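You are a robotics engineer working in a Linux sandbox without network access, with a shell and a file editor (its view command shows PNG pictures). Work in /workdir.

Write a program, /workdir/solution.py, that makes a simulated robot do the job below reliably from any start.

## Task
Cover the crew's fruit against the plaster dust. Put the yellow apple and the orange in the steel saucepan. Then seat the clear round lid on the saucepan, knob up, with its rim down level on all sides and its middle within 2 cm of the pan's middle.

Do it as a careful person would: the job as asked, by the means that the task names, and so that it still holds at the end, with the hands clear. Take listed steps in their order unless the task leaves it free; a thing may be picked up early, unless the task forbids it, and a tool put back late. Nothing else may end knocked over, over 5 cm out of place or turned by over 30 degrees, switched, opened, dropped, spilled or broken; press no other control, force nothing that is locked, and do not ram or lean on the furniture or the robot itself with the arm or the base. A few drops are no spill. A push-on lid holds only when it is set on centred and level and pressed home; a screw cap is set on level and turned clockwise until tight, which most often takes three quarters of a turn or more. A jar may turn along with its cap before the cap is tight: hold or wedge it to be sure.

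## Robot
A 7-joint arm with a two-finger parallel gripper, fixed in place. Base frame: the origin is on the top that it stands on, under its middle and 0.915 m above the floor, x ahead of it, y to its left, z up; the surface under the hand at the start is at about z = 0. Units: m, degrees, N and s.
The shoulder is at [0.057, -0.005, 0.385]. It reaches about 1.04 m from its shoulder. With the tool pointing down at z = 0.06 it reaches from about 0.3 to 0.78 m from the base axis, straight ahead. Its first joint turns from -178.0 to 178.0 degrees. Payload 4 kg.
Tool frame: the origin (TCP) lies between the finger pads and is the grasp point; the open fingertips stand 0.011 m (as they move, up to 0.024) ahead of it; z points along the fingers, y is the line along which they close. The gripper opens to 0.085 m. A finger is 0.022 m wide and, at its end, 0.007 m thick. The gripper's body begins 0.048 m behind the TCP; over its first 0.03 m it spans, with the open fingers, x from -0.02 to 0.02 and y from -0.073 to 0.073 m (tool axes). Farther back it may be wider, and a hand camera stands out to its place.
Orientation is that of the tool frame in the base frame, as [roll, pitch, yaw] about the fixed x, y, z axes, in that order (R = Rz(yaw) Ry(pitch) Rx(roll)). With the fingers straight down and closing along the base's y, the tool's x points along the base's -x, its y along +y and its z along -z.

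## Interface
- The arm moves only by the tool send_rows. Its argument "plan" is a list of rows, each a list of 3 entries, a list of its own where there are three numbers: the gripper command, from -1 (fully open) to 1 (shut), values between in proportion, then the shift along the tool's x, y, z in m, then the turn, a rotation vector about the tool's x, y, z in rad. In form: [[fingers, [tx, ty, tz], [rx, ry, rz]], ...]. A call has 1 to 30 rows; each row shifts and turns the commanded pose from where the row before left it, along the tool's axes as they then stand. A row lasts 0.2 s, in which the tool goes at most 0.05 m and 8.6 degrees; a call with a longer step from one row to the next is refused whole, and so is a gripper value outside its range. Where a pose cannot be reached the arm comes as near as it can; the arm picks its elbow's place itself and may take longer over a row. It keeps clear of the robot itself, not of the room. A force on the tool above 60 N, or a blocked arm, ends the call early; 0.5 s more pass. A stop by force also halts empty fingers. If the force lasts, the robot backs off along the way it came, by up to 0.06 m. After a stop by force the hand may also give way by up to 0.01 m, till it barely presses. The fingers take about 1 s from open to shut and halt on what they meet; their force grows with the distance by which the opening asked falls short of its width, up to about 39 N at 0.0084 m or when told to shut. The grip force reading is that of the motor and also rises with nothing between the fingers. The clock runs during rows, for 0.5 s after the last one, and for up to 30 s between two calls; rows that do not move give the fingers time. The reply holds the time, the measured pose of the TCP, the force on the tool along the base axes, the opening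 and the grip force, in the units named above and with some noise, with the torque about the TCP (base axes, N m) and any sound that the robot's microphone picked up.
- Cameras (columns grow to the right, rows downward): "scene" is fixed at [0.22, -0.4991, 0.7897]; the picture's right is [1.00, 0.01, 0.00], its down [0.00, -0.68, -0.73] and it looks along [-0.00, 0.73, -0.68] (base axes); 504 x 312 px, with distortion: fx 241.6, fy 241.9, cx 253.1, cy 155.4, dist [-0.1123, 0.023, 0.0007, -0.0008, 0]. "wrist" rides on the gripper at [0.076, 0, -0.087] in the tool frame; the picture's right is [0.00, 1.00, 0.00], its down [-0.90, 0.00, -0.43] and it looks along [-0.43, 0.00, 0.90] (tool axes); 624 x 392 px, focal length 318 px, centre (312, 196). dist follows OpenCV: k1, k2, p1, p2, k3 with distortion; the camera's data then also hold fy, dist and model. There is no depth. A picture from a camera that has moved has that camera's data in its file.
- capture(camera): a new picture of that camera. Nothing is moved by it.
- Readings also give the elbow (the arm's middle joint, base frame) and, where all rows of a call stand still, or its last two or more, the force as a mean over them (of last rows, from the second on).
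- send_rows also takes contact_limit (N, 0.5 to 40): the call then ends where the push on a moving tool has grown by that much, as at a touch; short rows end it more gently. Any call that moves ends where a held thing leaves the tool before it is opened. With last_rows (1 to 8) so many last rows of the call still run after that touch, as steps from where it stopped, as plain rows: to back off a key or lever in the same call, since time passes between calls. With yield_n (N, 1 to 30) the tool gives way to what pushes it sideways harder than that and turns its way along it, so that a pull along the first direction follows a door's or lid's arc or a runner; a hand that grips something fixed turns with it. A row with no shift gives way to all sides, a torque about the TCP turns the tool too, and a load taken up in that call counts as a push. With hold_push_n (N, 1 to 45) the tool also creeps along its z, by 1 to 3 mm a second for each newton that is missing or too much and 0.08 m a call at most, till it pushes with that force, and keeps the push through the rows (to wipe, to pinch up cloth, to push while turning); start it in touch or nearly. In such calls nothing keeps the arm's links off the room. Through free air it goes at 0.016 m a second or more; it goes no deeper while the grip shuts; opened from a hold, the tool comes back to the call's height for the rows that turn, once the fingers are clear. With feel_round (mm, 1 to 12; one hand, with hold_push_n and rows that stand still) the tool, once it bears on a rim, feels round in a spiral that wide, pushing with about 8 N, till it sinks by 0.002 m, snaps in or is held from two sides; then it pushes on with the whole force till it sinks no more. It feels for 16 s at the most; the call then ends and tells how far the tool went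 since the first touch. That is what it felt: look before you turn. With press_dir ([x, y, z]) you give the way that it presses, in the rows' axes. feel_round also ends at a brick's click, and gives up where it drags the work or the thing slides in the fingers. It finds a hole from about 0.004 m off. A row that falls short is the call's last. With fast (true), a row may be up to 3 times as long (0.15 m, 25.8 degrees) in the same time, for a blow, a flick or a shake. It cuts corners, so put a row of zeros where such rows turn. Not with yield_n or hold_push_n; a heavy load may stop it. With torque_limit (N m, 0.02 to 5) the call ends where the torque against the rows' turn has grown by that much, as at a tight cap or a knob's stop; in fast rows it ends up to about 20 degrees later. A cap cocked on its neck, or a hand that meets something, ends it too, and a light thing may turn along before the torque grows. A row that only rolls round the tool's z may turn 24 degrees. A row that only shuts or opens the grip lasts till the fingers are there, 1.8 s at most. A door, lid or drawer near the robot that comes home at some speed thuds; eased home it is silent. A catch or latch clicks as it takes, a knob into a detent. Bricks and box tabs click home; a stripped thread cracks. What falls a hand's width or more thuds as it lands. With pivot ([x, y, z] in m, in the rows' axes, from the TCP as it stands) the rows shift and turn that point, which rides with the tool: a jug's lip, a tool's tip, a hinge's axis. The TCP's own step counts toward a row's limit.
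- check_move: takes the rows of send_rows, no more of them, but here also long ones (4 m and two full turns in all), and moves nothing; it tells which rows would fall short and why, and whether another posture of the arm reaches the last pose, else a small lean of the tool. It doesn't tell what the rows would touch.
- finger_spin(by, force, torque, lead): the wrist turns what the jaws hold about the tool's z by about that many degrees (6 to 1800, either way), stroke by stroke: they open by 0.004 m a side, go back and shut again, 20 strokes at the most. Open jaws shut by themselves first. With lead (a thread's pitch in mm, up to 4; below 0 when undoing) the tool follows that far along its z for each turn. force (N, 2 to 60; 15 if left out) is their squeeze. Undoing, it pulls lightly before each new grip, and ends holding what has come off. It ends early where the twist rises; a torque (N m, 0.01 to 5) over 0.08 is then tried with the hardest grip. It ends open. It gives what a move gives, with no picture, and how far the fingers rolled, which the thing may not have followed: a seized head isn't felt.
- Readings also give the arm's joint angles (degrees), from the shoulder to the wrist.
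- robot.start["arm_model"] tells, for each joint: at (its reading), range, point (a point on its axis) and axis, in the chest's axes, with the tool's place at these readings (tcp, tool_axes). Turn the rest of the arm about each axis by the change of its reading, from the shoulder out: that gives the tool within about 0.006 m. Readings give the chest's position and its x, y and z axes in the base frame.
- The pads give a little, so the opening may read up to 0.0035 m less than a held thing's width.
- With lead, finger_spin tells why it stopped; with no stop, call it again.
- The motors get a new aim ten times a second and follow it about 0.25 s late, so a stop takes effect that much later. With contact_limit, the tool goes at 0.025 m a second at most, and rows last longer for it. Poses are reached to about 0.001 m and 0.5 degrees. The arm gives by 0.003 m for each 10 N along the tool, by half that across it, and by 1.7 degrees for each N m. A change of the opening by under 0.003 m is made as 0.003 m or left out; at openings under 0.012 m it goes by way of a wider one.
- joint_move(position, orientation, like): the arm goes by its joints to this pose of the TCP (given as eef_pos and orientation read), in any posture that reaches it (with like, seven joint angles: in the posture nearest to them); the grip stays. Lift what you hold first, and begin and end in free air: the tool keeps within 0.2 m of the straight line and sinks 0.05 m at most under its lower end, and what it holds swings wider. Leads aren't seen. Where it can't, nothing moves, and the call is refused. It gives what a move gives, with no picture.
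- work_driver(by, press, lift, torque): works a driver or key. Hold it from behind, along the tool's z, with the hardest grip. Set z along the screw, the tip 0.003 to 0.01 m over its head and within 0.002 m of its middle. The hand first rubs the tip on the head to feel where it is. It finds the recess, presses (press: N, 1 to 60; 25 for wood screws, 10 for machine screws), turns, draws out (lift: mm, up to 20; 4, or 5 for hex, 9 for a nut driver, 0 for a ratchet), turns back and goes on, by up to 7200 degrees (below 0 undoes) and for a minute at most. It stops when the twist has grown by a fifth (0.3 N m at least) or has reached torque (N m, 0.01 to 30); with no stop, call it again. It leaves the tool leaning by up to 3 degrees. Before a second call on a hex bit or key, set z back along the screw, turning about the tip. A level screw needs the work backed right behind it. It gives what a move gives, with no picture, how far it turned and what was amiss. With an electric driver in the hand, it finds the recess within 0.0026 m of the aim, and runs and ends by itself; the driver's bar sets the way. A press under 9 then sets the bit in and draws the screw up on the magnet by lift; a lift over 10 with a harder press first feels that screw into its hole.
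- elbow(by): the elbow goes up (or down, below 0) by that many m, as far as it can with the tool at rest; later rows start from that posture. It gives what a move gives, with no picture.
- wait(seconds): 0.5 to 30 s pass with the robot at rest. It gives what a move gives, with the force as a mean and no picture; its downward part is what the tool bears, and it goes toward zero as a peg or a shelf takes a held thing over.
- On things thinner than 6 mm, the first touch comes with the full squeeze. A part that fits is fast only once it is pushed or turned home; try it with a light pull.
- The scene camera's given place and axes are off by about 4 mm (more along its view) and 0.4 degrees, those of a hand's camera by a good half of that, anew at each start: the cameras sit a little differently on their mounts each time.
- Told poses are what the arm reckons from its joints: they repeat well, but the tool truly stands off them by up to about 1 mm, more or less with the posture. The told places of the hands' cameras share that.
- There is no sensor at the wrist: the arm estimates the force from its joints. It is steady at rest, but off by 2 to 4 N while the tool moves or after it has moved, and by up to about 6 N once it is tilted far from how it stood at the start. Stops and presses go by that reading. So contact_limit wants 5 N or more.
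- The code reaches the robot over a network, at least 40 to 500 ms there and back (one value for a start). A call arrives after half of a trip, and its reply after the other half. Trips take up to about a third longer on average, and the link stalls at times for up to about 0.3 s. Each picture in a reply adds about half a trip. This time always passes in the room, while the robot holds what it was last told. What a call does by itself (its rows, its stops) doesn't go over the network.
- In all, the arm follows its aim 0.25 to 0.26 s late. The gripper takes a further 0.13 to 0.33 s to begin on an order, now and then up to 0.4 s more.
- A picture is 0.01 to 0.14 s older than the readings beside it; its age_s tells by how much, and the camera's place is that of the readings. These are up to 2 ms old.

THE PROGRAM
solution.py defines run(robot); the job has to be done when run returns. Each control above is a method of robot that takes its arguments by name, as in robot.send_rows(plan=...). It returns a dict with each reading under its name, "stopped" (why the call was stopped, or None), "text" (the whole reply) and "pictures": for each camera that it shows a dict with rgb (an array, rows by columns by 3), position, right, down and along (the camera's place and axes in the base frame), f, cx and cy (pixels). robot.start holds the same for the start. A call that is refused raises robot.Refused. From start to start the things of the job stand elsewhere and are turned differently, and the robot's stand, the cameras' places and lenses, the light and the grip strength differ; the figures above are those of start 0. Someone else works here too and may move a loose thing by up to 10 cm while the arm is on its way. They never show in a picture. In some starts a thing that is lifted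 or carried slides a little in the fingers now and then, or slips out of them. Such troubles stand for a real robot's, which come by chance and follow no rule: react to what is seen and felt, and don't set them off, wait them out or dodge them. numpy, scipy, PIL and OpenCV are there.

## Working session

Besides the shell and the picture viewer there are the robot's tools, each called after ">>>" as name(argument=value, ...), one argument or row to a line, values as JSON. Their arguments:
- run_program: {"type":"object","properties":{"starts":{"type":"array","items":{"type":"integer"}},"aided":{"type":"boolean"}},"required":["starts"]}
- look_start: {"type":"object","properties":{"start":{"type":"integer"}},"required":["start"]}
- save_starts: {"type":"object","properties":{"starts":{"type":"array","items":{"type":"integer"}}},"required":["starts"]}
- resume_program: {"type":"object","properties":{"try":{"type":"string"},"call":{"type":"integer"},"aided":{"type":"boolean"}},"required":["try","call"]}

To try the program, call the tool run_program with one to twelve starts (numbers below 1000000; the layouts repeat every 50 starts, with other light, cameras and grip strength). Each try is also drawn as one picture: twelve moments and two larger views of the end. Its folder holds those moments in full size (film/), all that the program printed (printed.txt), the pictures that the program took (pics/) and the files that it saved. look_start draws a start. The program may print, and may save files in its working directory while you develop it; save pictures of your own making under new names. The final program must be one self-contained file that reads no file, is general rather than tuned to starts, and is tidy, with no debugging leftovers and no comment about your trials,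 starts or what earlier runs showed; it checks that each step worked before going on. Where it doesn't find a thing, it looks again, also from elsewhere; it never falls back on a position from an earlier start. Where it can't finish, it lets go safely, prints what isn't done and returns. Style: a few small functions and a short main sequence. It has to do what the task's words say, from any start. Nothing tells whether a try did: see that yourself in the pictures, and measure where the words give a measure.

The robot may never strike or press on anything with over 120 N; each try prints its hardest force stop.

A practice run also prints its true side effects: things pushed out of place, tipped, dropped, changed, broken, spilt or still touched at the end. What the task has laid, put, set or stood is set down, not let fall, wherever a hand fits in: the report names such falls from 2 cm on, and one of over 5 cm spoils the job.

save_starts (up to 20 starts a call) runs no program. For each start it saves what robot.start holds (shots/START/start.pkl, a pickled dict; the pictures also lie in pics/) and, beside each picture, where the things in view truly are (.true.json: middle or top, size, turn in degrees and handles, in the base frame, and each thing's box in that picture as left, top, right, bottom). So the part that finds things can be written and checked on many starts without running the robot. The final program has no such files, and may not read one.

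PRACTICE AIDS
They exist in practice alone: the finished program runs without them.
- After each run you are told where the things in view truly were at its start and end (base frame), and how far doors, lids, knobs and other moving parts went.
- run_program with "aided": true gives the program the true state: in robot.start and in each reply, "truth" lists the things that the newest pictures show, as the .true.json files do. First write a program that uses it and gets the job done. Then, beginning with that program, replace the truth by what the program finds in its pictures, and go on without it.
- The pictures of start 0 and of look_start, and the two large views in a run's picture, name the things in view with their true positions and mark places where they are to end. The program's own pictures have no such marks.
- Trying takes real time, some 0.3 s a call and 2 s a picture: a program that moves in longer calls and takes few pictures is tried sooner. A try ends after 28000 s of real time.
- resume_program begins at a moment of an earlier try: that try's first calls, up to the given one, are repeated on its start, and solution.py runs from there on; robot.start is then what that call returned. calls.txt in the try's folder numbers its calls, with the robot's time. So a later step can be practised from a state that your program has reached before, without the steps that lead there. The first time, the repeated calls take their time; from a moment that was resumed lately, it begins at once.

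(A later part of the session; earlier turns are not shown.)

```bash
cd /workdir && cat dev/main.py
```

```text
"""Put the apple and the orange in the saucepan, then seat the glass lid on it.

Everything is found with the wrist camera, by fitting the things' known outlines to its pictures.
Lengths are in metres, angles in degrees, positions in the base frame.
"""
from collections import namedtuple
from contextlib import contextmanager

import cv2
import numpy as np
from scipy.spatial.transform import Rotation

UP = np.array([0.0, 0.0, 1.0])

# The robot.
SHOULDER = np.array([0.06, 0.0, 0.385])
WRIST_BACK, WRIST_NEAREST, WRIST_FARTHEST = 0.31, 0.25, 0.712
FULL_OPENING = 0.0851
CAMERA_PLACE = np.array([0.0753, 0.0, -0.086])
CAMERA_ALONG = np.array([-0.4305, 0.0, 0.9026])
TRAVEL_HEIGHT = 0.30
APPROACH_GAP = 0.12
TOUCH_FORCE = 6

# The things. A ring is a circular edge: (radius, height above the thing's foot).
FRUIT_RADIUS, FRUIT_HEIGHT = 0.0365, 0.035
PAN_RINGS = [(0.0875, 0.094), (0.0833, 0.087), (0.0815, 0.0065)]
PAN_RADIUS, PAN_FLOOR, PAN_RIM = 0.085, 0.005, 0.094
HANDLE_LENGTH, HANDLE_RADIUS, HANDLE_HEIGHT = 0.255, 0.011, 0.088
LID_RINGS = [(0.078, 0.0115), (0.081, 0.0145), (0.089, 0.0105)]
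KNOB_RING, KNOB_TOP = (0.0203, 0.0545), (0.013, 0.056)
LID_RADIUS, KNOB_RADIUS, KNOB_HEIGHT = 0.09, 0.0205, 0.053
SEATED_KNOB_HEIGHT = 0.139

# How they are handled.
FRUIT_TILT, FRUIT_OFFSET, FRUIT_CARRY_HEIGHT = 30, 0.039, 0.16
FRUIT_GRIP_WIDTHS, FRUIT_GRIP_FORCE = (0.066, 0.0625, 0.059), 9
KNOB_OPENING, KNOB_AHEAD, LID_CARRY_HEIGHT = 0.064, 0.005, 0.175

Pan = namedtuple("Pan", "centre along")
Lid = namedtuple("Lid", "knob normal")


class Unfinished(Exception):
    """The job can't be carried on."""


class Setback(Exception):
    """A step did not work, but can be tried again."""


def require(condition, problem):
    if not condition:
        raise Setback(problem)


# ------------------------------------------------------------------ geometry

def length(v):
    return np.linalg.norm(v, axis=-1)


def unit(v):
    return v / length(v)[..., None]


def flat(v):
    return v * [1, 1, 0]


def heading(yaw):
    yaw = np.radians(yaw)
    return np.stack([np.cos(yaw), np.sin(yaw), 0 * yaw], -1)


def bearing(v):
    return np.degrees(np.arctan2(v[1], v[0]))


def lean(yaw, tilt):
    """Tool axes with the camera on the side `yaw`; a positive tilt points the fingers that way."""
    side, tilt = heading(yaw), np.radians(tilt)
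    x, z = side * np.cos(tilt) + UP * np.sin(tilt), side * np.sin(tilt) - UP * np.cos(tilt)
    return np.column_stack([x, np.cross(z, x), z])


def swing(start, end):
    """The turn that takes one direction to another that is not far from it."""
    return Rotation.from_rotvec(np.cross(start, end)).as_matrix()


def tilt_of(lid):
    return np.degrees(np.arcsin(length(flat(lid.normal))))


def outwards(most, step):
    """Angles to both sides, the smallest first."""
    return sorted(range(-most, most + 1, step), key=abs)


def circles(rings, count):
    around = heading(np.arange(count) * 360 / count)
    return np.array([radius * around + height * UP for radius, height in rings])


def on_handle(pan, points):
    """The points on the middle line of the pan's handle that are nearest to the given ones."""
    reach = np.clip((points - pan.centre) @ pan.along, PAN_RADIUS, HANDLE_LENGTH)
    return pan.centre + reach[..., None] * pan.along + HANDLE_HEIGHT * UP


def in_pan(pan, point):
    return length(flat(point - pan.centre)) < PAN_RADIUS


# ------------------------------------------------------------------ fitting outlines to pictures

def scatter(middle, spans, count):
    """The middle and random points in a box round it; spans are half widths, or half edges."""
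    spans = np.diag(spans) if np.ndim(spans) == 1 else spans
    steps = np.random.default_rng(0).uniform(-1, 1, (count, len(spans)))
    return np.vstack([middle, middle + steps @ spans])


def best_fit(score, guesses, rounds=30, size=40):
    """Differential evolution from the best guesses; gives the best parameters and their score."""
    rng = np.random.default_rng(0)
    values = np.concatenate([score(guesses[i:i + 500]) for i in range(0, len(guesses), 500)])
    kept = np.argsort(-values)[:size]
    guesses, values = guesses[kept], values[kept]
    for _ in range(rounds):
        leaders = np.argsort(-values)[rng.integers(0, size // 5, size)]
        a, b = rng.integers(0, size, (2, size))
        bred = guesses + rng.uniform(0.4, 0.9, (size, 1)) * (guesses[leaders] - guesses + guesses[a] - guesses[b])
        bred_values = score(bred)
        better = bred_values > values
        guesses[better], values[better] = bred[better], bred_values[better]
    return guesses[values.argmax()], values.max()


def peaks(points, values, count, apart):
    """The best few of the points that lie well apart."""
    found = []
    while len(found) < count and len(points):
        found.append(points[values.argmax()])
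        far = length(points - found[-1]) > apart
        points, values = points[far], values[far]
    return found


def best_of(fits, least):
    """The thing of the best (thing, score) pair, if that scores well enough."""
    thing, score = max(fits, key=lambda fit: fit[1], default=(None, 0))
    return thing if score >= least else None


class View:
    """A picture with the camera's pose; it scores how well outlines in space match the picture."""

    def __init__(self, picture, position, axes):
        self.position, self.axes = position, axes
        self.focal, self.middle = picture["f"], np.array([picture["cx"], picture["cy"]]) - 0.5
        rgb = cv2.GaussianBlur(picture["rgb"].astype(np.float32) / 255, (0, 0), 0.7)
        grey = cv2.GaussianBlur(np.sqrt(picture["rgb"].astype(np.float32).mean(2) / 255), (0, 0), 0.7)
        gy, gx = np.gradient(grey)
        grain = np.dstack([gy * gy - gx * gx, -2 * gx * gy]) / (gx * gx + gy * gy + 4e-4)[..., None]
        hue, saturation, value = cv2.split(cv2.cvtColor(rgb, cv2.COLOR_RGB2HSV))
        self.slope = np.dstack([gx, gy])
        self.grain = cv2.GaussianBlur(grain, (0, 0), 2.0)
        self.dark = 1 - cv2.GaussianBlur(grey, (0, 0), 1.3) / float(np.percentile(grey, 75))
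        self.fruity = np.clip((saturation - 0.25) / 0.4, 0, 1) * ((hue > 18) & (hue < 70) & (value > 0.1))

    def project(self, points):
        local = (points - self.position).astype(np.float32) @ self.axes.T.astype(np.float32)
        return np.float32(self.middle) + np.float32(self.focal) * local[..., :2] / np.maximum(local[..., 2:], 1e-3)

    def ground(self, height):
        """Where the rays of a grid of pixels meet the level plane at this height."""
        rows, columns = np.mgrid[:self.dark.shape[0]:4, :self.dark.shape[1]:4].reshape(2, -1)
        rays = np.c_[(np.c_[columns, rows] - self.middle) / self.focal, np.ones(len(rows))] @ self.axes
        rays = rays[unit(rays)[:, 2] < -0.4]
        return self.position + rays * (height - self.position[2]) / rays[:, 2:]

    @staticmethod
    def sample(image, pixels):
        values = cv2.remap(image, pixels.reshape(len(pixels), -1, 2), None, cv2.INTER_LINEAR)
        return values.reshape(pixels.shape[:-1] + image.shape[2:])

    def trace(self, image, curves):
        """The image's two channels along the curves, and the curves' direction in the picture."""
        pixels = self.project(curves)
        values, way = self.sample(image, pixels), np.gradient(pixels, axis=-2)
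        size = np.hypot(way[..., 0], way[..., 1]) + 1e-6
        return values[..., 0], values[..., 1], way[..., 0] / size, way[..., 1] / size

    def edge(self, curves, piece=8):
        """For each piece of the curves, from -1 to 1: how cleanly the brightness steps across it."""
        gx, gy, u, v = self.trace(self.slope, curves)
        shape = (len(curves), -1, piece)
        return (gx * v - gy * u).reshape(shape).mean(-1) / (np.hypot(gx, gy).reshape(shape).mean(-1) + 0.025)

    def sharp_match(self, curves):
        """How well the curves lie on edges."""
        return (self.edge(curves) ** 2).mean(1)

    def rough_match(self, curves):
        """How well the curves run with the edges near them."""
        a, b, u, v = self.trace(self.grain, curves)
        return (a * (u * u - v * v) + b * 2 * u * v).reshape(len(curves), -1).mean(1)

    def streakiness(self, curves):
        """How much more the brightness varies across the curves than along them."""
        gx, gy, u, v = self.trace(self.slope, curves)
        across, along = np.abs(gx * v - gy * u).mean((1, 2)), np.abs(gx * u + gy * v).mean((1, 2))
        return (across - along) / (across + along + 0.01)

    def ball_contrast(self, image, centres, radius, bands, count=16):
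        """For each direction round each ball: the image just inside its outline less just outside."""
        sight = centres - self.position
        across = unit(np.cross(sight, self.axes[1]))
        cos, sin, _ = heading(np.arange(count) * 360 / count).T[..., None]
        spokes = radius * (cos * across[:, None] + sin * np.cross(unit(sight), across)[:, None])
        spokes /= np.sqrt(np.maximum(1 - (radius / length(sight)) ** 2, 0.1))[:, None, None]

        def ring(scale):
            return self.sample(image, self.project(centres[:, None] + scale * spokes))
        return sum(band * (ring(1 - band) - ring(1 + band)) for band in bands) / sum(bands)


# ------------------------------------------------------------------ finding things in a view

def camera_shift(picture):
    """How far the camera sits off its told place on the hand, from the open fingers' edges."""
    ends = [((0.0088, 0.0485, 0.011), (0.0088, 0.0435, 0.011)),
            ((0.007, 0.0425, 0.011), (-0.007, 0.0425, 0.011)),
            ((-0.011, 0.0425, 0.006), (-0.011, 0.0425, -0.008)),
            ((-0.011, 0.0425, -0.008), (-0.011, 0.0425, -0.022))]
    finger = np.array([np.linspace(a, b, 14) for a, b in ends])
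    edges = np.vstack([finger[:, ::-1], finger * [1, -1, 1]])
    right = np.array([0.0, 1.0, 0.0])
    view = View(picture, CAMERA_PLACE, np.array([right, np.cross(CAMERA_ALONG, right), CAMERA_ALONG]))
    shift, score = best_fit(lambda shifts: view.edge(edges - shifts[:, None, None], 14).mean(1),
                            scatter(np.zeros(3), [0.007, 0.007, 0.008], 12000))
    return shift if score > 0.55 else np.zeros(3)


def see_fruit(view, height=FRUIT_HEIGHT):
    """The middles of the round, yellow or orange things of a fruit's size."""
    def roundness(centres):
        return np.clip(view.ball_contrast(view.fruity, centres, FRUIT_RADIUS, [0.15]) / 0.3, -1, 1).mean(1)

    def fit(centres):
        return view.ball_contrast(view.fruity, centres, FRUIT_RADIUS, [0.03, 0.08, 0.13, 0.18], 32).mean(1)

    spots = view.ground(height)
    starts = peaks(spots, roundness(spots), 4, 0.055)
    fits = [best_fit(fit, scatter(start, [0.008, 0.008, 0], 100), 12) for start in starts]
    centres, scores = (np.array(column) for column in zip(*fits))
    return peaks(centres[scores > 0.42], scores[scores > 0.42], 2, 0.06)


def fit_pan(view, near):
    """The pan's middle near a point, and how well its rim matches there."""
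    rings = circles(PAN_RINGS, 192)
    centre, _ = best_fit(lambda centres: view.sharp_match(rings + centres[:, None, None]),
                         scatter(flat(near), [0.012, 0.012, 0], 400), 20)
    return centre, view.sharp_match((rings[:2] + centre)[None])[0]


def see_pan_centre(view, near=None):
    """The pan's middle; when it is known to be near some point, it may be half hidden."""
    spots = view.ground(PAN_RIM - 0.002)
    rim = circles([(PAN_RADIUS + 0.0015, 0)], 48)
    starts = peaks(spots, view.rough_match(rim + spots[:, None, None]), 4, 0.02) + ([] if near is None else [near])
    return best_of([fit_pan(view, start) for start in starts], 0.25 if near is None else 0.14)


def see_pan(view):
    """The pan with the way its handle points."""
    centre = see_pan_centre(view)
    if centre is None:
        return None
    ways = heading(np.arange(0, 360, 0.5))[:, None, None]
    out, across = np.linspace(0.11, 0.24, 48)[:, None], np.linspace(-HANDLE_RADIUS, HANDLE_RADIUS, 12)[:, None, None]
    match = view.streakiness(centre + HANDLE_HEIGHT * UP + out * ways + across * np.cross(UP, ways))
    return Pan(centre, ways[match.argmax(), 0, 0]) if match.max() > 0.25 else None


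def lid_match(view, poses, rings):
    """Scores lid poses, given as (the knob's x, y, z, the normal's slope along x and along y)."""
    normal = unit(np.c_[poses[:, 3:], np.ones(len(poses))])
    first = unit(np.cross([0.0, 1.0, 0.0], normal))
    axes = np.stack([first, np.cross(normal, first), normal], 1)

    def placed(points):
        return poses[:, None, None, :3] + (points - KNOB_HEIGHT * UP) @ axes[:, None]
    black = view.sample(view.dark, view.project(placed(circles([KNOB_TOP], 16)))).mean((1, 2))
    possible = (normal[:, 2] > 0.8) & (poses[:, 2] > KNOB_HEIGHT - 0.008)
    return view.sharp_match(placed(circles(rings, 160))) * np.clip(black / 0.12, 0, 1) * possible


def fit_lid(view, guesses, rings, polish=True):
    def score(poses):
        return lid_match(view, poses, rings)
    pose, value = best_fit(score, guesses)
    if polish:
        pose, value = best_fit(score, scatter(pose, [0.003, 0.003, 0.003, 0.03, 0.03], 800), 45)
    return Lid(pose[:3], unit(np.r_[pose[3:], 1])), value


def follow_lid(view, lid):
    """The lid's pose, if it is still near the given one."""
    pose = np.r_[lid.knob, lid.normal[:2] / lid.normal[2]]
    guesses = np.vstack([scatter(pose, [0.002, 0.002, 0.025, 0, 0], 500),
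                         scatter(pose, [0.01, 0.01, 0.016, 0, 0], 1500),
                         scatter(pose, [0.01, 0.01, 0.016, 0.12, 0.12], 1500)])
    return best_of([fit_lid(view, guesses, LID_RINGS)], 0.14)


def see_lid(view):
    """The lid anywhere in a view from above: lying on the counter, or else raised and askew."""
    spots = view.ground(0.09)
    blackness = np.sort(view.ball_contrast(view.dark, spots, KNOB_RADIUS, [0.3]))[:, :8].mean(1)
    rings, lying, askew = LID_RINGS + [KNOB_RING], [], []
    for spot in peaks(spots, blackness, 3, 0.03):
        climb = (spot - view.position) / (spot - view.position)[2]
        low, high = (np.r_[spot + (height - spot[2]) * climb, 0, 0] for height in (KNOB_HEIGHT, 0.105))
        lying.append(scatter(low, [0.015, 0.015, 0, 0, 0], 500))
        askew.append(scatter(high, np.vstack([np.diag([0.005, 0.005, 0, 0.5, 0.5]), np.r_[0.055 * climb, 0, 0]]), 4000))
    return (best_of([fit_lid(view, guesses, rings, polish=False) for guesses in lying], 0.25)
            or best_of([fit_lid(view, guesses, rings) for guesses in askew], 0.22))


# ------------------------------------------------------------------ the arm

class Hand:
    """The arm and gripper, with the newest readings."""

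    def __init__(self, robot):
        self.robot, self.fingers = robot, -1.0
        self.camera = CAMERA_PLACE + camera_shift(robot.start["pictures"]["wrist"])
        self.read(robot.start)
        self.note_rest()
< truncated lines 345-397 >
...UP
        require(self.travel(start, axes) or self.go(start - 0.06 * UP, axes), "the hand did not get above its aim")

    def withdraw(self):
        """Opens a little and backs away along the fingers."""
        self.open_to(max(KNOB_OPENING, self.opening + 0.009))
        self.go(self.position - 0.11 * self.axes[:, 2], step=0.02)
        self.open_to(FULL_OPENING)

    def note_rest(self):
        """Notes that what is held can be set down below here."""
        self.rest = self.position, self.axes

    def let_go(self):
        """Sets down whatever is still held, at the place noted for it, and gets the fingers clear."""
        held = self.holds()
        if held:
            position, axes = self.rest
            if length(position - self.position) > 0.01:
                self.rise(position[2])
                self.go(position, axes)
            self.go(flat(position) + (FRUIT_HEIGHT - 0.01) * UP, axes, gently=True)
        if held or self.position[2] < PAN_RIM + 0.02:
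            self.withdraw()
        else:
            self.open_to(FULL_OPENING)


@contextmanager
def attempt(hand):
    """Runs steps that may meet with a setback; the hand then lets go, ready for another try."""
    try:
        yield
    except Setback as setback:
        print(f"Setback: {setback}.")
        hand.let_go()


def reachable(position, axes):
    return WRIST_NEAREST < length(position - WRIST_BACK * axes[:, 2] - SHOULDER) < WRIST_FARTHEST


def hand_outline(opening):
    """Points on the fingers, the gripper's body and the camera, in the tool's frame."""
    half = opening / 2
    slabs = [(z, 0.011, half, half + 0.007 + 0.35 * max(0, -z - 0.005)) for z in np.arange(0.012, -0.048, -0.006)]
    slabs += [(z, 0.02, 0, half + 0.03) for z in (-0.048, -0.078)] + [(-0.1, 0.04, 0, 0.06), (-0.14, 0.04, 0, 0.045)]
    gripper = [(x, side * y, z) for z, deep, inner, outer in slabs
               for x in (-deep, 0, deep) for y in np.linspace(inner, outer, 4) for side in (-1, 1)]
    camera = [CAMERA_PLACE + (x, y, z) for x in (-0.02, 0.025) for y in (-0.025, 0.025) for z in (-0.02, 0.01)]
    return np.vstack([gripper, camera])


def clearance(points, pan, fruit):
    """The least distance of the points from the counter, the pan, its handle and the given fruit."""
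    wall = np.hypot(length(flat(points - pan.centre)) - PAN_RADIUS, np.maximum(points[:, 2] - PAN_RIM, 0)) - 0.002
    handle = length(points - on_handle(pan, points)) - HANDLE_RADIUS
    return np.min([points[:, 2], wall, handle] + [length(points - centre) - FRUIT_RADIUS for centre in fruit])


def choose(poses, opening, pan, fruit=()):
    """The first pose within reach that leaves the hand room, or else the one with the most room."""
    outline = hand_outline(opening)
    pose = best_of([((position, axes), min(clearance(position + outline @ axes.T, pan, fruit), 0.003))
                    for position, axes in poses
                    if reachable(position, axes) and reachable(position - APPROACH_GAP * axes[:, 2], axes)], -0.003)
    require(pose, "there is no room for the hand within its reach")
    return pose


def search(hand, see, what, way, first=(), far=False):
    """Looks from the first poses, then over the counter to both sides of `way`, till `see` finds it."""
    stations = [(0.44, 0.40, 25), (0.6, 0.36, 42)][::-1 if far else 1]
    sweep = [(flat(SHOULDER) + reach * heading(way + aside) + height * UP, lean(way + aside, tilt))
             for aside in outwards(66, 22) for reach, height, tilt in stations]
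    for pose in list(first) + sweep:
        found = hand.travel(*pose) and see(hand.look())
        if found:
            return found
    raise Unfinished(f"{what} is nowhere to be seen")


# ------------------------------------------------------------------ the pan

def survey_pan(hand, near):
    """The pan and the fruit in it, seen from straight above."""
    def see(view):
        pan = see_pan(view)
        return pan and (pan, view)

    for _ in range(4):
        way = bearing(near - SHOULDER)
        yaws = sorted((way + 90, way - 90), key=lambda yaw: hand.axes[:, 0] @ heading(yaw) < -0.5)
        above = [(flat(near) - 0.03 * heading(yaw) + TRAVEL_HEIGHT * UP, lean(yaw, 25)) for yaw in yaws]
        pan, view = search(hand, see, "the saucepan", way, above)
        if length(flat(view.position - pan.centre)) < 0.03:
            return pan, [centre for centre in see_fruit(view, FRUIT_HEIGHT + PAN_FLOOR) if in_pan(pan, centre)]
        near = pan.centre
    raise Unfinished("the saucepan can't be seen from above")


def hover(pan, carry_over):
    """Carries a thing over the pan, anew if the pan is then seen elsewhere; gives the pan as seen."""
    for _ in range(3):
        centre = see_pan_centre(carry_over(pan), pan.centre)
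        require(centre is not None, "the saucepan is not seen below the hand")
        moved, pan = length(centre - pan.centre), pan._replace(centre=centre)
        if moved < 0.008:
            return pan
    raise Setback("the saucepan is not seen in the same place twice")


# ------------------------------------------------------------------ the fruit

def loose_fruit(hand, pan):
    """The fruit outside the pan, the nearest first."""
    def see(view):
        return sorted((centre for centre in see_fruit(view) if not in_pan(pan, centre)), key=length)
    return search(hand, see, "a fruit", bearing(pan.centre - SHOULDER), far=True)


def follow_fruit(hand, centre, slack):
    """The fruit's middle in a new picture, where it has to be near the given one."""
    seen = [near for near in see_fruit(hand.look(), centre[2]) if length(near - centre) < slack]
    require(seen, "the fruit is not where it was")
    return seen[0]


def take_fruit(hand, pan, centre, others):
    """Closes in on a fruit, looking again on the way, grips it lightly and lifts it."""
    way = bearing(centre - (pan.centre if in_pan(pan, centre) else SHOULDER))
    poses = [(centre, lean(way + aside, tilt)) for aside in outwards(120, 15)
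             for tilt in [*range(FRUIT_TILT, 66, 2), 20, 10]]
    _, axes = choose(poses, FULL_OPENING, pan, others)
    hand.travel_above(centre, axes)
    centre = follow_fruit(hand, centre, 0.025)
    for gap, slack in ((APPROACH_GAP, 0.02), (0.06, 0.008), (0, 0.008)):
        require(hand.go(centre - gap * axes[:, 2], axes, gently=gap == 0), "the hand did not get to the fruit")
        centre = follow_fruit(hand, centre, slack)
    for width in FRUIT_GRIP_WIDTHS:
        hand.open_to(width)
        if hand.squeeze >= FRUIT_GRIP_FORCE:
            break
    hand.note_rest()
    require(hand.squeeze >= FRUIT_GRIP_FORCE, "the fingers missed the fruit")
    hand.rise(FRUIT_CARRY_HEIGHT)
    hand.note_rest()
    require(hand.holds(), "the fruit slipped out")


def fruit_pose(pan, inside):
    """Where a fruit is set down: at the wall, across from the other, the hand leaning in from the middle."""
    way = bearing(pan.centre - inside[0]) if inside else bearing(pan.centre - SHOULDER) + 90
    floor = pan.centre + (PAN_FLOOR + FRUIT_HEIGHT) * UP
    poses = [(floor + FRUIT_OFFSET * heading(way + aside), lean(way + aside, tilt))
             for aside in outwards(20, 10) for tilt in (FRUIT_TILT, 25, 20)]
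    return choose(poses, 2 * FRUIT_RADIUS + 0.006, pan, inside)


def place_fruit(hand, pan, inside):
    """Carries the held fruit over the pan and sets it down on its floor."""
    def carry_over(pan):
        hand.go(pan.centre - 0.025 * unit(flat(axes[:, 0])) + FRUIT_CARRY_HEIGHT * UP, axes)
        require(hand.holds(), "the fruit slipped out")
        return hand.look()

    spot, axes = fruit_pose(pan, inside)
    spot = spot + hover(pan, carry_over).centre - pan.centre
    require(hand.go(flat(spot) + (FRUIT_CARRY_HEIGHT - 0.01) * UP, axes), "the hand did not get over the saucepan")
    hand.go(spot - 0.008 * UP, axes, gently=True)
    require(hand.position[2] < spot[2] + 0.02, "the fruit did not come down on the saucepan's floor")
    hand.withdraw()


def fill_pan(hand, pan):
    """Brings both fruit into the pan, and gives the pan as last seen."""
    for _ in range(10):
        pan, inside = survey_pan(hand, pan.centre)
        if len(inside) >= 2:
            return pan
        with attempt(hand):
            in_the_way = inside and length(flat(inside[0] - pan.centre)) < 2 * FRUIT_RADIUS - FRUIT_OFFSET - 0.003
            fruit, inside = (inside, []) if in_the_way else (loose_fruit(hand, pan), inside)
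            take_fruit(hand, pan, fruit[0], fruit[1:])
            place_fruit(hand, pan, inside)
    raise Unfinished("the fruit could not be brought into the saucepan")


# ------------------------------------------------------------------ the lid

def find_lid(hand, pan):
    """The lid, seen in the same place in two views; it is looked for first round the handle's end."""
    def beside(point, gap):
        way, reach = bearing(point - SHOULDER), min(length(flat(point - SHOULDER)), 0.63)
        middle = flat(SHOULDER) + reach * heading(way) + TRAVEL_HEIGHT * UP
        yaws = sorted((way + 90, way - 90), key=lambda yaw: (point - on_handle(pan, point)) @ heading(yaw) < -0.005)
        return [(middle + gap * heading(yaw), lean(yaw, 5)) for yaw in yaws]

    def see(view):
        lid = see_lid(view)
        for pose in beside(lid.knob, 0.07) if lid else []:
            again = hand.travel(*pose) and see_lid(hand.look())
            if again and length(flat(again.knob - lid.knob)) < 0.02:
                return again
        return None

    first = beside(pan.centre + HANDLE_LENGTH * pan.along, 0.02)
    return search(hand, see, "the lid", bearing(pan.centre - SHOULDER), first)


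def take_lid(hand, pan, lid):
    """Closes in on the knob, leaning away from the pan's handle, and grips it; gives the lid as last seen."""
    way = bearing(lid.knob - SHOULDER)
    yaws = [way + side * aside for aside in (90, 105, 75, 120, 135) for side in (1, -1)]
    leans = [swing(UP, lid.normal) @ lean(yaw, -tilt) for tilt in (28, 34, 40, 46) for yaw in yaws]
    _, axes = choose([(lid.knob - KNOB_AHEAD * axes[:, 2], axes) for axes in leans], KNOB_OPENING, pan)
    hand.travel_above(lid.knob, axes)
    hand.open_to(KNOB_OPENING)
    for gap, slack in ((APPROACH_GAP, 0.02), (0.06, 0.008), (KNOB_AHEAD, 0.006)):
        arrived = hand.go(lid.knob - gap * axes[:, 2], axes, gently=gap == KNOB_AHEAD)
        require(arrived, "the hand did not get to the lid")
        seen = follow_lid(hand.look(), lid)
        require(seen and length(seen.knob - lid.knob) < slack, "the lid is not where it was")
        lid = seen
    hand.open_to(0)
    require(hand.holds(), "the fingers missed the knob")
    return lid


def move_lid(hand, lid, knob, level=True, **how):
    """Moves the held lid's knob to a point and looks how it sits in the fingers; gives the lid and the view."""
    arm, normal = hand.axes.T @ (lid.knob - hand.position), hand.axes.T @ lid.normal
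    axes = swing(lid.normal, UP) @ hand.axes if level and tilt_of(lid) > 1 else hand.axes
    spun = [Rotation.from_euler("z", angle, degrees=True).as_matrix() @ axes for angle in outwards(60, 5)]
    axes = next((option for option in spun if reachable(knob - option @ arm, option)), axes)
    hand.go(knob - axes @ arm, axes, **how)
    view = hand.look()
    require(hand.holds(), "the lid slipped out")
    expected = Lid(hand.position + hand.axes @ arm, hand.axes @ normal)
    return follow_lid(view, expected) or expected, view


def way_up(pan, lid, side):
    """The knob's way up to carrying height.

    From the counter the lid stays low till it is past the end of the pan's handle, and rises there.
    It then comes to the pan along the handle, which keeps the glass away from the counter's edge.
    """
    if lid.knob[2] > KNOB_HEIGHT + 0.02 or (lid.knob - pan.centre) @ pan.along < PAN_RADIUS:
        return [flat(lid.knob) + max(LID_CARRY_HEIGHT, lid.knob[2] + 0.02) * UP]
    aside = unit(flat(side) - (side @ pan.along) * pan.along)
    beyond = pan.centre + (HANDLE_LENGTH + LID_RADIUS + 0.02) * pan.along
    return [lid.knob + 0.003 * aside + 0.006 * UP,
            beyond + 0.035 * aside + (lid.knob[2] + 0.012) * UP,
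            beyond + LID_CARRY_HEIGHT * UP]


def lift_lid(hand, pan, lid):
    """Lifts the gripped lid clear, watching that the knob stays well between the fingers."""
    way = way_up(pan, lid, hand.axes[:, 0])
    for knob in way:
        lid, _ = move_lid(hand, lid, knob, level=knob is way[-1], step=0.02)
        hand.note_rest()
        require((lid.knob - hand.position) @ hand.axes[:, 2] < KNOB_AHEAD + 0.008, "the knob slid in the fingers")
        require(length(lid.knob - knob) < 0.02, "the lid is held back")
    return lid


def centre_lid(hand, pan, lid):
    """Brings the held lid just over the rim, centred on the pan as seen through the glass; gives both."""
    def carry_over(pan):
        nonlocal lid
        lid, view = move_lid(hand, lid, pan.centre + LID_CARRY_HEIGHT * UP, step=0.03)
        return view

    pan = hover(pan, carry_over)
    for _ in range(4):
        lid, _ = move_lid(hand, lid, pan.centre + (SEATED_KNOB_HEIGHT + 0.018) * UP)
        if length(flat(lid.knob - pan.centre)) < 0.0025 and tilt_of(lid) < 2.5:
            return pan, lid
    raise Setback("the lid does not stay centred and level")


def seat_lid(hand, pan, lid):
    """Lowers the centred lid till it bears on the rim, lets go, and checks how it lies."""
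    seat = pan.centre + SEATED_KNOB_HEIGHT * UP
    lid, _ = move_lid(hand, lid, seat - 0.007 * UP, gently=True)
    require(-0.005 < lid.knob[2] - seat[2] < 0.012, "the lid did not come down on the rim")
    lid, _ = move_lid(hand, lid, seat - 0.0015 * UP)
    hand.withdraw()
    lid = follow_lid(hand.look(), lid)
    require(lid and length(flat(lid.knob - seat)) < 0.01, "the lid is not in the middle of the saucepan")
    require(abs(lid.knob[2] - seat[2]) < 0.002 and tilt_of(lid) < 1.6, "the lid is not level")


def cover_pan(hand, pan):
    """Brings the lid onto the pan, till it is seen to be seated."""
    for _ in range(12):
        with attempt(hand):
            lid = take_lid(hand, pan, find_lid(hand, pan))
            lid = lift_lid(hand, pan, lid)
            pan, lid = centre_lid(hand, pan, lid)
            seat_lid(hand, pan, lid)
            return
        pan, _ = survey_pan(hand, pan.centre)
    raise Unfinished("the lid could not be seated")


def run(robot):
    hand = Hand(robot)
    undone = "the fruit are not both in the saucepan, and the lid is not on it"
    try:
        pan = search(hand, see_pan, "the saucepan", way=0)
        pan = fill_pan(hand, pan)
        undone = "the lid is not seated on the saucepan"
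        cover_pan(hand, pan)
        print("Done: the apple and the orange are in the saucepan, and the lid is seated on it.")
    except (Unfinished, robot.Refused) as reason:
        hand.let_go()
        print(f"Not done: {undone} ({reason}).")
    hand.rise(TRAVEL_HEIGHT)
```

```bash
cd /workdir; ls runs | tail -30; cat dev/tail.py; cat dev/sm.py dev/sl.py dev/lg.sh dev/mk.sh
```

```text
011_start13
011_start2
011_start20
011_start5
011_start7
012_start0
012_start10
012_start11
012_start14
012_start15
012_start16
012_start3
012_start4
012_start5
012_start6
012_start8
012_start9
013_start10
014_start10
014_start5
015_start16
015_start17
015_start18
015_start19
015_start21
015_start22
015_start23
015_start3
016_start22
016_start24


# ---- DEV ONLY
import pickle as _pk, sys as _sys, time as _time, traceback as _tb
np.set_printoptions(precision=4, suppress=True, linewidth=250)
_LOG = open('log.txt', 'w'); _N = [0]; _T = {}
def _log(*a): print(*a, file=_LOG, flush=True)
def _who(): return '>'.join(f.name for f in _tb.extract_stack()[:-2] if f.name[0] not in '_<' and f.name not in ('run','fill_pan','cover_pan','call'))[-44:]
class _Proxy:
    def __init__(s, r): s.r = r; s.start = r.start; s.Refused = r.Refused; s.last = r.start; s.n = 0
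    def __getattr__(s, name):
        def call(**kw):
            try: r = getattr(s.r, name)(**kw)
            except s.Refused as e: _log('REFUSED', name, e); raise
            s.n += 1
            for t in r.get('truth') or []:
                if t['name'] in ('apple', 'orange', 'saucepan', 'saucepan lid'): _T[t['name'] + ('' if 'centre' in t else '_top')] = t
            if name == 'capture':
                _N[0] += 1
                _pk.dump(dict(c=r['pictures']['wrist'], r={k: v for k, v in s.last.items() if k != 'pictures'}, truth=r.get('truth') or [], cam=_H[0].camera), open('cap%02d.pkl' % _N[0], 'wb'))
                _log('  cap', _N[0], *['%s%s%s' % (t['name'][-3:], str(t.get('centre', t.get('top'))).replace(' ', ''), t.get('tilt') or '') for t in r.get('truth') or [] if t['name'] in ('apple', 'orange', 'saucepan lid') or (t['name'] == 'saucepan' and 'top' in t)])
            else:
                s.last = r; snd = [l for l in r['text'].split('\n') if 'sound' in l or 'hear' in l or 'short' in l]
                if name != 'wait' or snd or abs(r['grasp_force']) > 4:
                    _log(s.n, _who().split('>',0)[0], name[:4], r['eef_pos'], 'F', r['ft_force'], 'o', r['opening'], r['grasp_force'], np.round(r['joint angles']).astype(int), 't', r['t'], (r['stopped'] or '')[:70], *snd)
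            return r
        return call
def _fmt(x):
    if isinstance(x, Lid): return 'Lid c=%s tilt %.1f' % (x.knob - 0.024 * x.normal, np.degrees(np.arccos(min(1, x.normal[2]))))
    if isinstance(x, Pan): return 'Pan %s %.1f' % (x.centre, bearing(x.along))
    if isinstance(x, (list, tuple)): return '(' + ', '.join(_fmt(y) for y in x) + ')'
    if isinstance(x, np.ndarray) and x.ndim == 2: return 'yaw %.0f tilt %.0f' % (bearing(x[:, 0]), np.degrees(np.arcsin(x[2, 0])))
    if isinstance(x, (float, np.floating)): return '%.3f' % x
    return str(x)
def _wrap(name):
    f = globals()[name]
    def _g(*a, **k):
        r = f(*a, **k); _log('    =', name, _fmt(r)); return r
    globals()[name] = _g
for _n in 'camera_shift see_fruit see_pan choose'.split(): _wrap(_n)
_bo = best_of
def best_of(fits, least):
    r = _bo(fits, least)
    if least > 0: _log('    =', _sys._getframe(1).f_code.co_name, _fmt(r), sorted([round(float(f[1]), 2) for f in fits])[::-1])
    return r
_H = []; _hi = Hand.__init__
def _init(s, robot): _H.append(s); _hi(s, robot)
Hand.__init__ = _init
_run = run
def run(robot):
    p = _Proxy(robot); t = _time.process_time(); _run(p); _log('END', p.last['t'], 'caps', _N[0], 'calls', p.n, 'cpu %.0f' % (_time.process_time() - t))
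_print = print
def require(condition, problem):
    if not condition: _log('SETBACK', problem); raise Setback(problem)
import sys,re,glob,pickle,numpy as np
# one line a try from the logs
for d in sys.argv[1:]:
    L=open(d+'/log.txt').read().split('\n'); c=lambda p:sum(p in l for l in L)
    caps=sorted(glob.glob(d+'/cap*.pkl'),key=lambda f:int(re.findall(r'cap(\d+)',f)[0])); T={}
    for f in caps[-4:]:
        for t in pickle.load(open(f,'rb'))['truth']: T[t['name']+('' if 'centre' in t else '_top')]=t
    g=[float(re.search(r' o \S+ (\S+)',l).group(1)) for l in L if 'take_fruit>open_to' in l and ' wait ' in l]
    lid=[l for l in L if 'follow_lid' in l][-1:] or ['']
    print(d[5:],L[-2],'| grips',g,'takeF',c('take_fruit False'),'placeF',c('place_fruit False'),'lidgrips',c('take_lid>open_to send')//2,'left',c('held thing left'),'putback',c('put_back>withdraw>go'),'ref',c('REFUSED'),'|',lid[0][21:], T.get('saucepan lid',{}).get('centre'),T.get('saucepan lid',{}).get('tilt'))
import sys,re,glob,pickle,numpy as np
from scipy.spatial.transform import Rotation
for d in sys.argv[1:]:
    caps=sorted(glob.glob(d+'/cap*.pkl'),key=lambda f:int(re.findall(r'cap(\d+)',f)[0])); out=[]; prev=None; n=0
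    for f in caps:
        x=pickle.load(open(f,'rb')); r=x['r']; t=[t for t in x['truth'] if t['name']=='saucepan lid']
        if not t: continue
        t=t[0]; held=r['grasp_force']>8 and .03<r['opening']<.05
        if held:
            R=Rotation.from_euler('xyz',r['orientation'],degrees=True).as_matrix(); k=np.array(t['handles'][0]); l=R.T@(k-np.array(r['eef_pos']))*1000
            if prev is None: t0=r['t']; out.append('| grip %.0fN (%.0f,%.0f)'%(r['grasp_force'],l[0],l[2]))
            elif np.linalg.norm(l-prev)>2.2: out.append('slid>(%.0f,%.0f)@z%.3f,y%.2f'%(l[0],l[2],t['centre'][2]-.029,t['centre'][1]))
            prev=l; last=t['centre']
        else:
            if r['opening']<.031 and r['eef_pos'][2]<.25: out.append('OUT %s>%s'%(last if prev is not None else '',t['centre']))
            prev=None
    if any('slid' in o or 'OUT' in o for o in out): print(d[5:],*out)
sed -e "s/stopped in row \([0-9]*\): the force on the tool changed.*/TOUCH/; s/[']//g; s/, /,/g; s/  */ /g; s/\[ /[/g; s/ \]/]/g; s/\b0\.\([0-9]\)/.\1/g" "$@"
cd /workdir; if [ "$1" = final ]; then cp dev/main.py solution.py; else cat dev/main.py dev/tail.py $1 > solution.py; fi; python3 -m py_compile solution.py && rm -rf __pycache__
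```

```bash
cd /workdir && sed -n 336,402p dev/main.py
```

```text
class Hand:
    """The arm and gripper, with the newest readings."""

    def __init__(self, robot):
        self.robot, self.fingers = robot, -1.0
        self.camera = CAMERA_PLACE + camera_shift(robot.start["pictures"]["wrist"])
        self.read(robot.start)
        self.note_rest()

    def read(self, reply):
        self.position = np.array(reply["eef_pos"])
        self.axes = Rotation.from_euler("xyz", reply["orientation"], degrees=True).as_matrix()
        self.opening, self.squeeze = reply["opening"], reply["grasp_force"]
        return not reply.get("stopped")

    def go(self, position, axes=None, step=0.04, gently=False):
        """Moves in a straight line, if gently only as far as a touch; tells whether it got there."""
        turn = Rotation.from_matrix(self.axes.T @ (self.axes if axes is None else axes)).as_rotvec()
        shift = self.axes.T @ (position - self.position)
        count = int(max(length(shift) / (0.005 if gently else step), np.degrees(length(turn)) / 7.5)) + 1
        shift, turn = shift / count, turn / count
        rows = [[self.fingers, Rotation.from_rotvec(-i * turn).apply(shift).tolist(), turn.tolist()]
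                for i in range(count)]
        limit = {"contact_limit": TOUCH_FORCE} if gently else {}
        for first in range(0, count, 30):
            if not self.read(self.robot.send_rows(plan=rows[first:first + 30], **limit)):
                return False
        return length(position - self.position) < 0.008

    def rise(self, height):
        if self.position[2] < height - 0.005:
            self.go(flat(self.position) + height * UP, step=0.03)

    def open_to(self, width):
        self.fingers = 1 - 2 * min(width, FULL_OPENING) / FULL_OPENING
        self.robot.send_rows(plan=[[self.fingers, [0, 0, 0], [0, 0, 0]]])
        self.read(self.robot.wait(seconds=0.5))

    def holds(self):
        return self.squeeze > 4 and self.opening > 0.025

    def look(self):
        self.read(self.robot.wait(seconds=0.5))
        picture = self.robot.capture(camera="wrist")["pictures"]["wrist"]
        axes = np.array([picture["right"], picture["down"], picture["along"]])
        return View(picture, self.position + self.axes @ self.camera, axes)

    def travel(self, position, axes):
        """Takes the empty hand to a high pose, elbow up; tells whether it got there."""
        self.rise(TRAVEL_HEIGHT)
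        way = bearing(position - SHOULDER)
        posture = [way, 20, 0, 90, 0, 40, (bearing(axes[:, 0]) - way + 180) % 360 - 180]
        angles = Rotation.from_matrix(axes).as_euler("xyz", degrees=True).tolist()
        try:
            return self.read(self.robot.joint_move(position=position.tolist(), orientation=angles, like=posture))
        except self.robot.Refused:
            return False

    def travel_above(self, position, axes):
        """Takes the empty hand above the place from which it will close in on a pose."""
        start = flat(position - APPROACH_GAP * axes[:, 2]) + TRAVEL_HEIGHT * UP
        require(self.travel(start, axes) or self.go(start - 0.06 * UP, axes), "the hand did not get above its aim")

    def withdraw(self):
        """Opens a little and backs away along the fingers."""
        self.open_to(max(KNOB_OPENING, self.opening + 0.009))
        self.go(self.position - 0.11 * self.axes[:, 2], step=0.02)
```

```bash
cd /workdir && bash dev/lg.sh runs/016_start22/log.txt | grep -v " wait " | sed -e 's/ple\[.*nge[^ ]* //' | cut -c1-150 | tail -62
```

```text
57 place_fruit>hover>carry_over>go send [.3986,.0253,.1602] F [.9,-.8,-1.4] o .07 12.0 [72 60 70 120 -37 45 -73] t 96.7 
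 cap 15 lid[.64,.02,.029]
 = see_pan_centre [.3991 .0005 0.] [.23,.23,.08,.08,.06]
60 place_fruit>go send [.3981,-.0382,.145] F [-.1,-.4,-2.1] o .07 12.5 [62 58 66 125 -40 34 -64] t 99.9 
61 place_fruit>go send [.3978,-.0383,.0442] F [1.0,-.4,-1.8] o .07 12.4 [52 67 48 124 -52 20 -61] t 104.9 TOUCH
62 place_fruit>withdraw>open_to send [.3978,-.0383,.0442] F [.1,-.5,1.2] o .0796 .0 [52 67 48 124 -52 20 -61] t 106.0 
64 place_fruit>withdraw>go send [.3979,.0166,.1404] F [.9,-1.1,-.7] o .0796 .2 [68 60 66 122 -38 40 -72] t 108.8 
65 place_fruit>withdraw>open_to send [.3982,.0168,.1391] F [.5,-2.7,-.6] o .0851 .0 [68 60 66 122 -38 40 -72] t 110.0 
67 survey_pan>search>travel>rise>go send [.3992,.0166,.301] F [.9,-.6,-.2] o .0851 .1 [79 47 88 114 -20 61 -75] t 112.8 
68 survey_pan>search>travel join [.4002,.0306,.3004] F [-.7,-1.7,.7] o .0851 .0 [34 19 11 112 22 62 -126] t 116.9 
 cap 16 lid[.64,.02,.029]
 = see_pan_centre [.3988 .0011 0.] [.37,.14,.11,.1]
 = see_pan Pan [.3988 .0011 0.] .0
 = see_fruit ([.3977 -.0329 .04],[.3982 .0407 .04])
71 find_lid>search>travel join [.6541,.0211,.3] F [.2,-1.9,-.2] o .0851 .1 [-4 44 -8 61 1 76 89] t 129.8 
 cap 17 lid[.64,.02,.029]
 = see_lid Lid c=[.6396 .0197 .029] tilt .0 [.33,.13,.1]
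74 find_lid>search>see>travel join [.6379,.0904,.2997] F [-.1,-2.5,-1.7] o .0851 .1 [2 42 -9 65 1 73 83] t 132.3 
 cap 18 lid[.64,.02,.029]
 = see_lid Lid c=[.6393 .0201 .029] tilt .0 [.33,.11,.09]
 = choose ([.6393 .0224 .0574],yaw 92 tilt -28)
77 take_lid>travel_above>travel join [.6376,.0767,.3002] F [-.8,-.9,-1.5] o .0851 .0 [32 49 26 60 8 80 77] t 136.7 
78 take_lid>open_to send [.6373,.0764,.3] F [-.6,.3,-.6] o .0644 .1 [32 49 26 60 8 80 77] t 137.9 
80 take_lid>go send [.6377,.0755,.1589] F [-.6,.3,1.5] o .0644 .0 [32 59 24 68 7 64 71] t 140.3 
 cap 19 lid[.64,.02,.029]
 = follow_lid Lid c=[.6394 .0206 .0297] tilt .5 [.33]
83 take_lid>go send [.638,.0492,.1066] F [-.5,-.4,-.4] o .0644 .1 [30 63 24 71 6 57 71] t 142.6 
 cap 20 lid[.64,.02,.029]
 = follow_lid Lid c=[.6397 .0205 .029] tilt .1 [.31]
86 take_lid>go send [.6403,.0232,.0575] F [-1.4,-1.0,-.6] o .0644 .0 [28 67 24 72 7 50 70] t 146.9 
 cap 21 lid[.64,.02,.029]
 = follow_lid Lid c=[.6402 .0206 .0284] tilt .2 [.23]
89 take_lid>open_to send [.6409,.0231,.0583] F [-1.8,-.9,-1.1] o .0409 20.3 [28 67 24 72 7 51 71] t 150.2 
91 lift_lid>move_lid>go send [.6399,.0262,.0626] F [.3,-.8,-3.9] o .0409 20.8 [28 67 24 72 7 51 71] t 152.0 
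 cap 22 lid[.64,.023,.035]
 = follow_lid Lid c=[.6401 .023 .0341] tilt .2 [.22]
94 lift_lid>move_lid>go send [.7637,.0389,.0697] F [-.6,-1.8,-2.6] o .0409 20.8 [20 81 21 31 7 73 79] t 155.5 
 cap 23 lid[.764,.036,.041]
 = follow_lid Lid c=[.764 .0363 .0407] tilt .4 [.19]
97 lift_lid>move_lid>go send [.7631,.0038,.1797] F [-1.5,-1.0,-3.4] o .0409 20.6 [18 70 23 34 7 78 86] t 158.8 
 cap 24 lid[.764,.001,.149]
 = follow_lid Lid c=[.7636 .0014 .1484] tilt .8 [.16]
100 centre_lid>hover>carry_over>move_lid>go send [.3992,.0037,.1826] F [.3,.6,-3.3] o .0409 20.5 [49 35 33 124 17 32 62] t 163.3 
 cap 25 lid[.401,.001,.145]3
 = follow_lid Lid c=[.3992 -.0005 .1412] tilt 2.5 [.18]
 = see_pan_centre [.3998 -.0004 0.] [.2,.2,.14,.12,.1]
103 centre_lid>move_lid>go send [.4016,.0026,.1744] F [-1.8,-1.0,-2.7] o .0409 20.1 [45 36 30 123 16 34 66] t 165.6 
 cap 26 lid[.401,.001,.137]1
 = follow_lid Lid c=[.4011 .0016 .1368] tilt 1.1 [.21]
106 seat_lid>move_lid>go send [.4012,.0017,.153] F [1.4,-.8,-2.6] o .0409 20.2 [44 40 30 123 16 31 64] t 168.8 TOUCH
 cap 27 lid[.401,.0,.116]
 = follow_lid Lid c=[.4009 -.0002 .1155] tilt .7 [.22]
109 seat_lid>move_lid>go send [.4009,.0019,.1529] F [2.0,-.6,3.0] o .0409 20.5 [44 40 30 123 16 31 64] t 170.9 
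 cap 28 lid[.399,-.001,.115]
 = follow_lid Lid c=[.3992 -.0005 .1148] tilt .3 [.21]
112 seat_lid>withdraw>open_to send [.3999,.0013,.1524] F [-.3,-.4,-.4] o .0641 .1 [44 40 30 123 16 31 64] t 173.8 
114 seat_lid>withdraw>go send [.3988,.0522,.2484] F [1.7,-.8,-1.3] o .0641 .1 [51 28 29 114 16 53 63] t 176.6 
115 seat_lid>withdraw>open_to send [.3987,.0522,.2483] F [.4,-1.2,-.4] o .0848 .0 [51 28 29 114 16 53 63] t 178.4 
 cap 29 lid[.399,-.001,.115]
 = follow_lid Lid c=[.3992 -.0007 .1157] tilt .5 [.37]
119 rise>go send [.3988,.0527,.3005] F [-.1,-.5,-1.6] o .0848 .0 [53 22 30 111 17 62 65] t 181.7 
END 181.7 caps 29 calls 119 cpu 7
```

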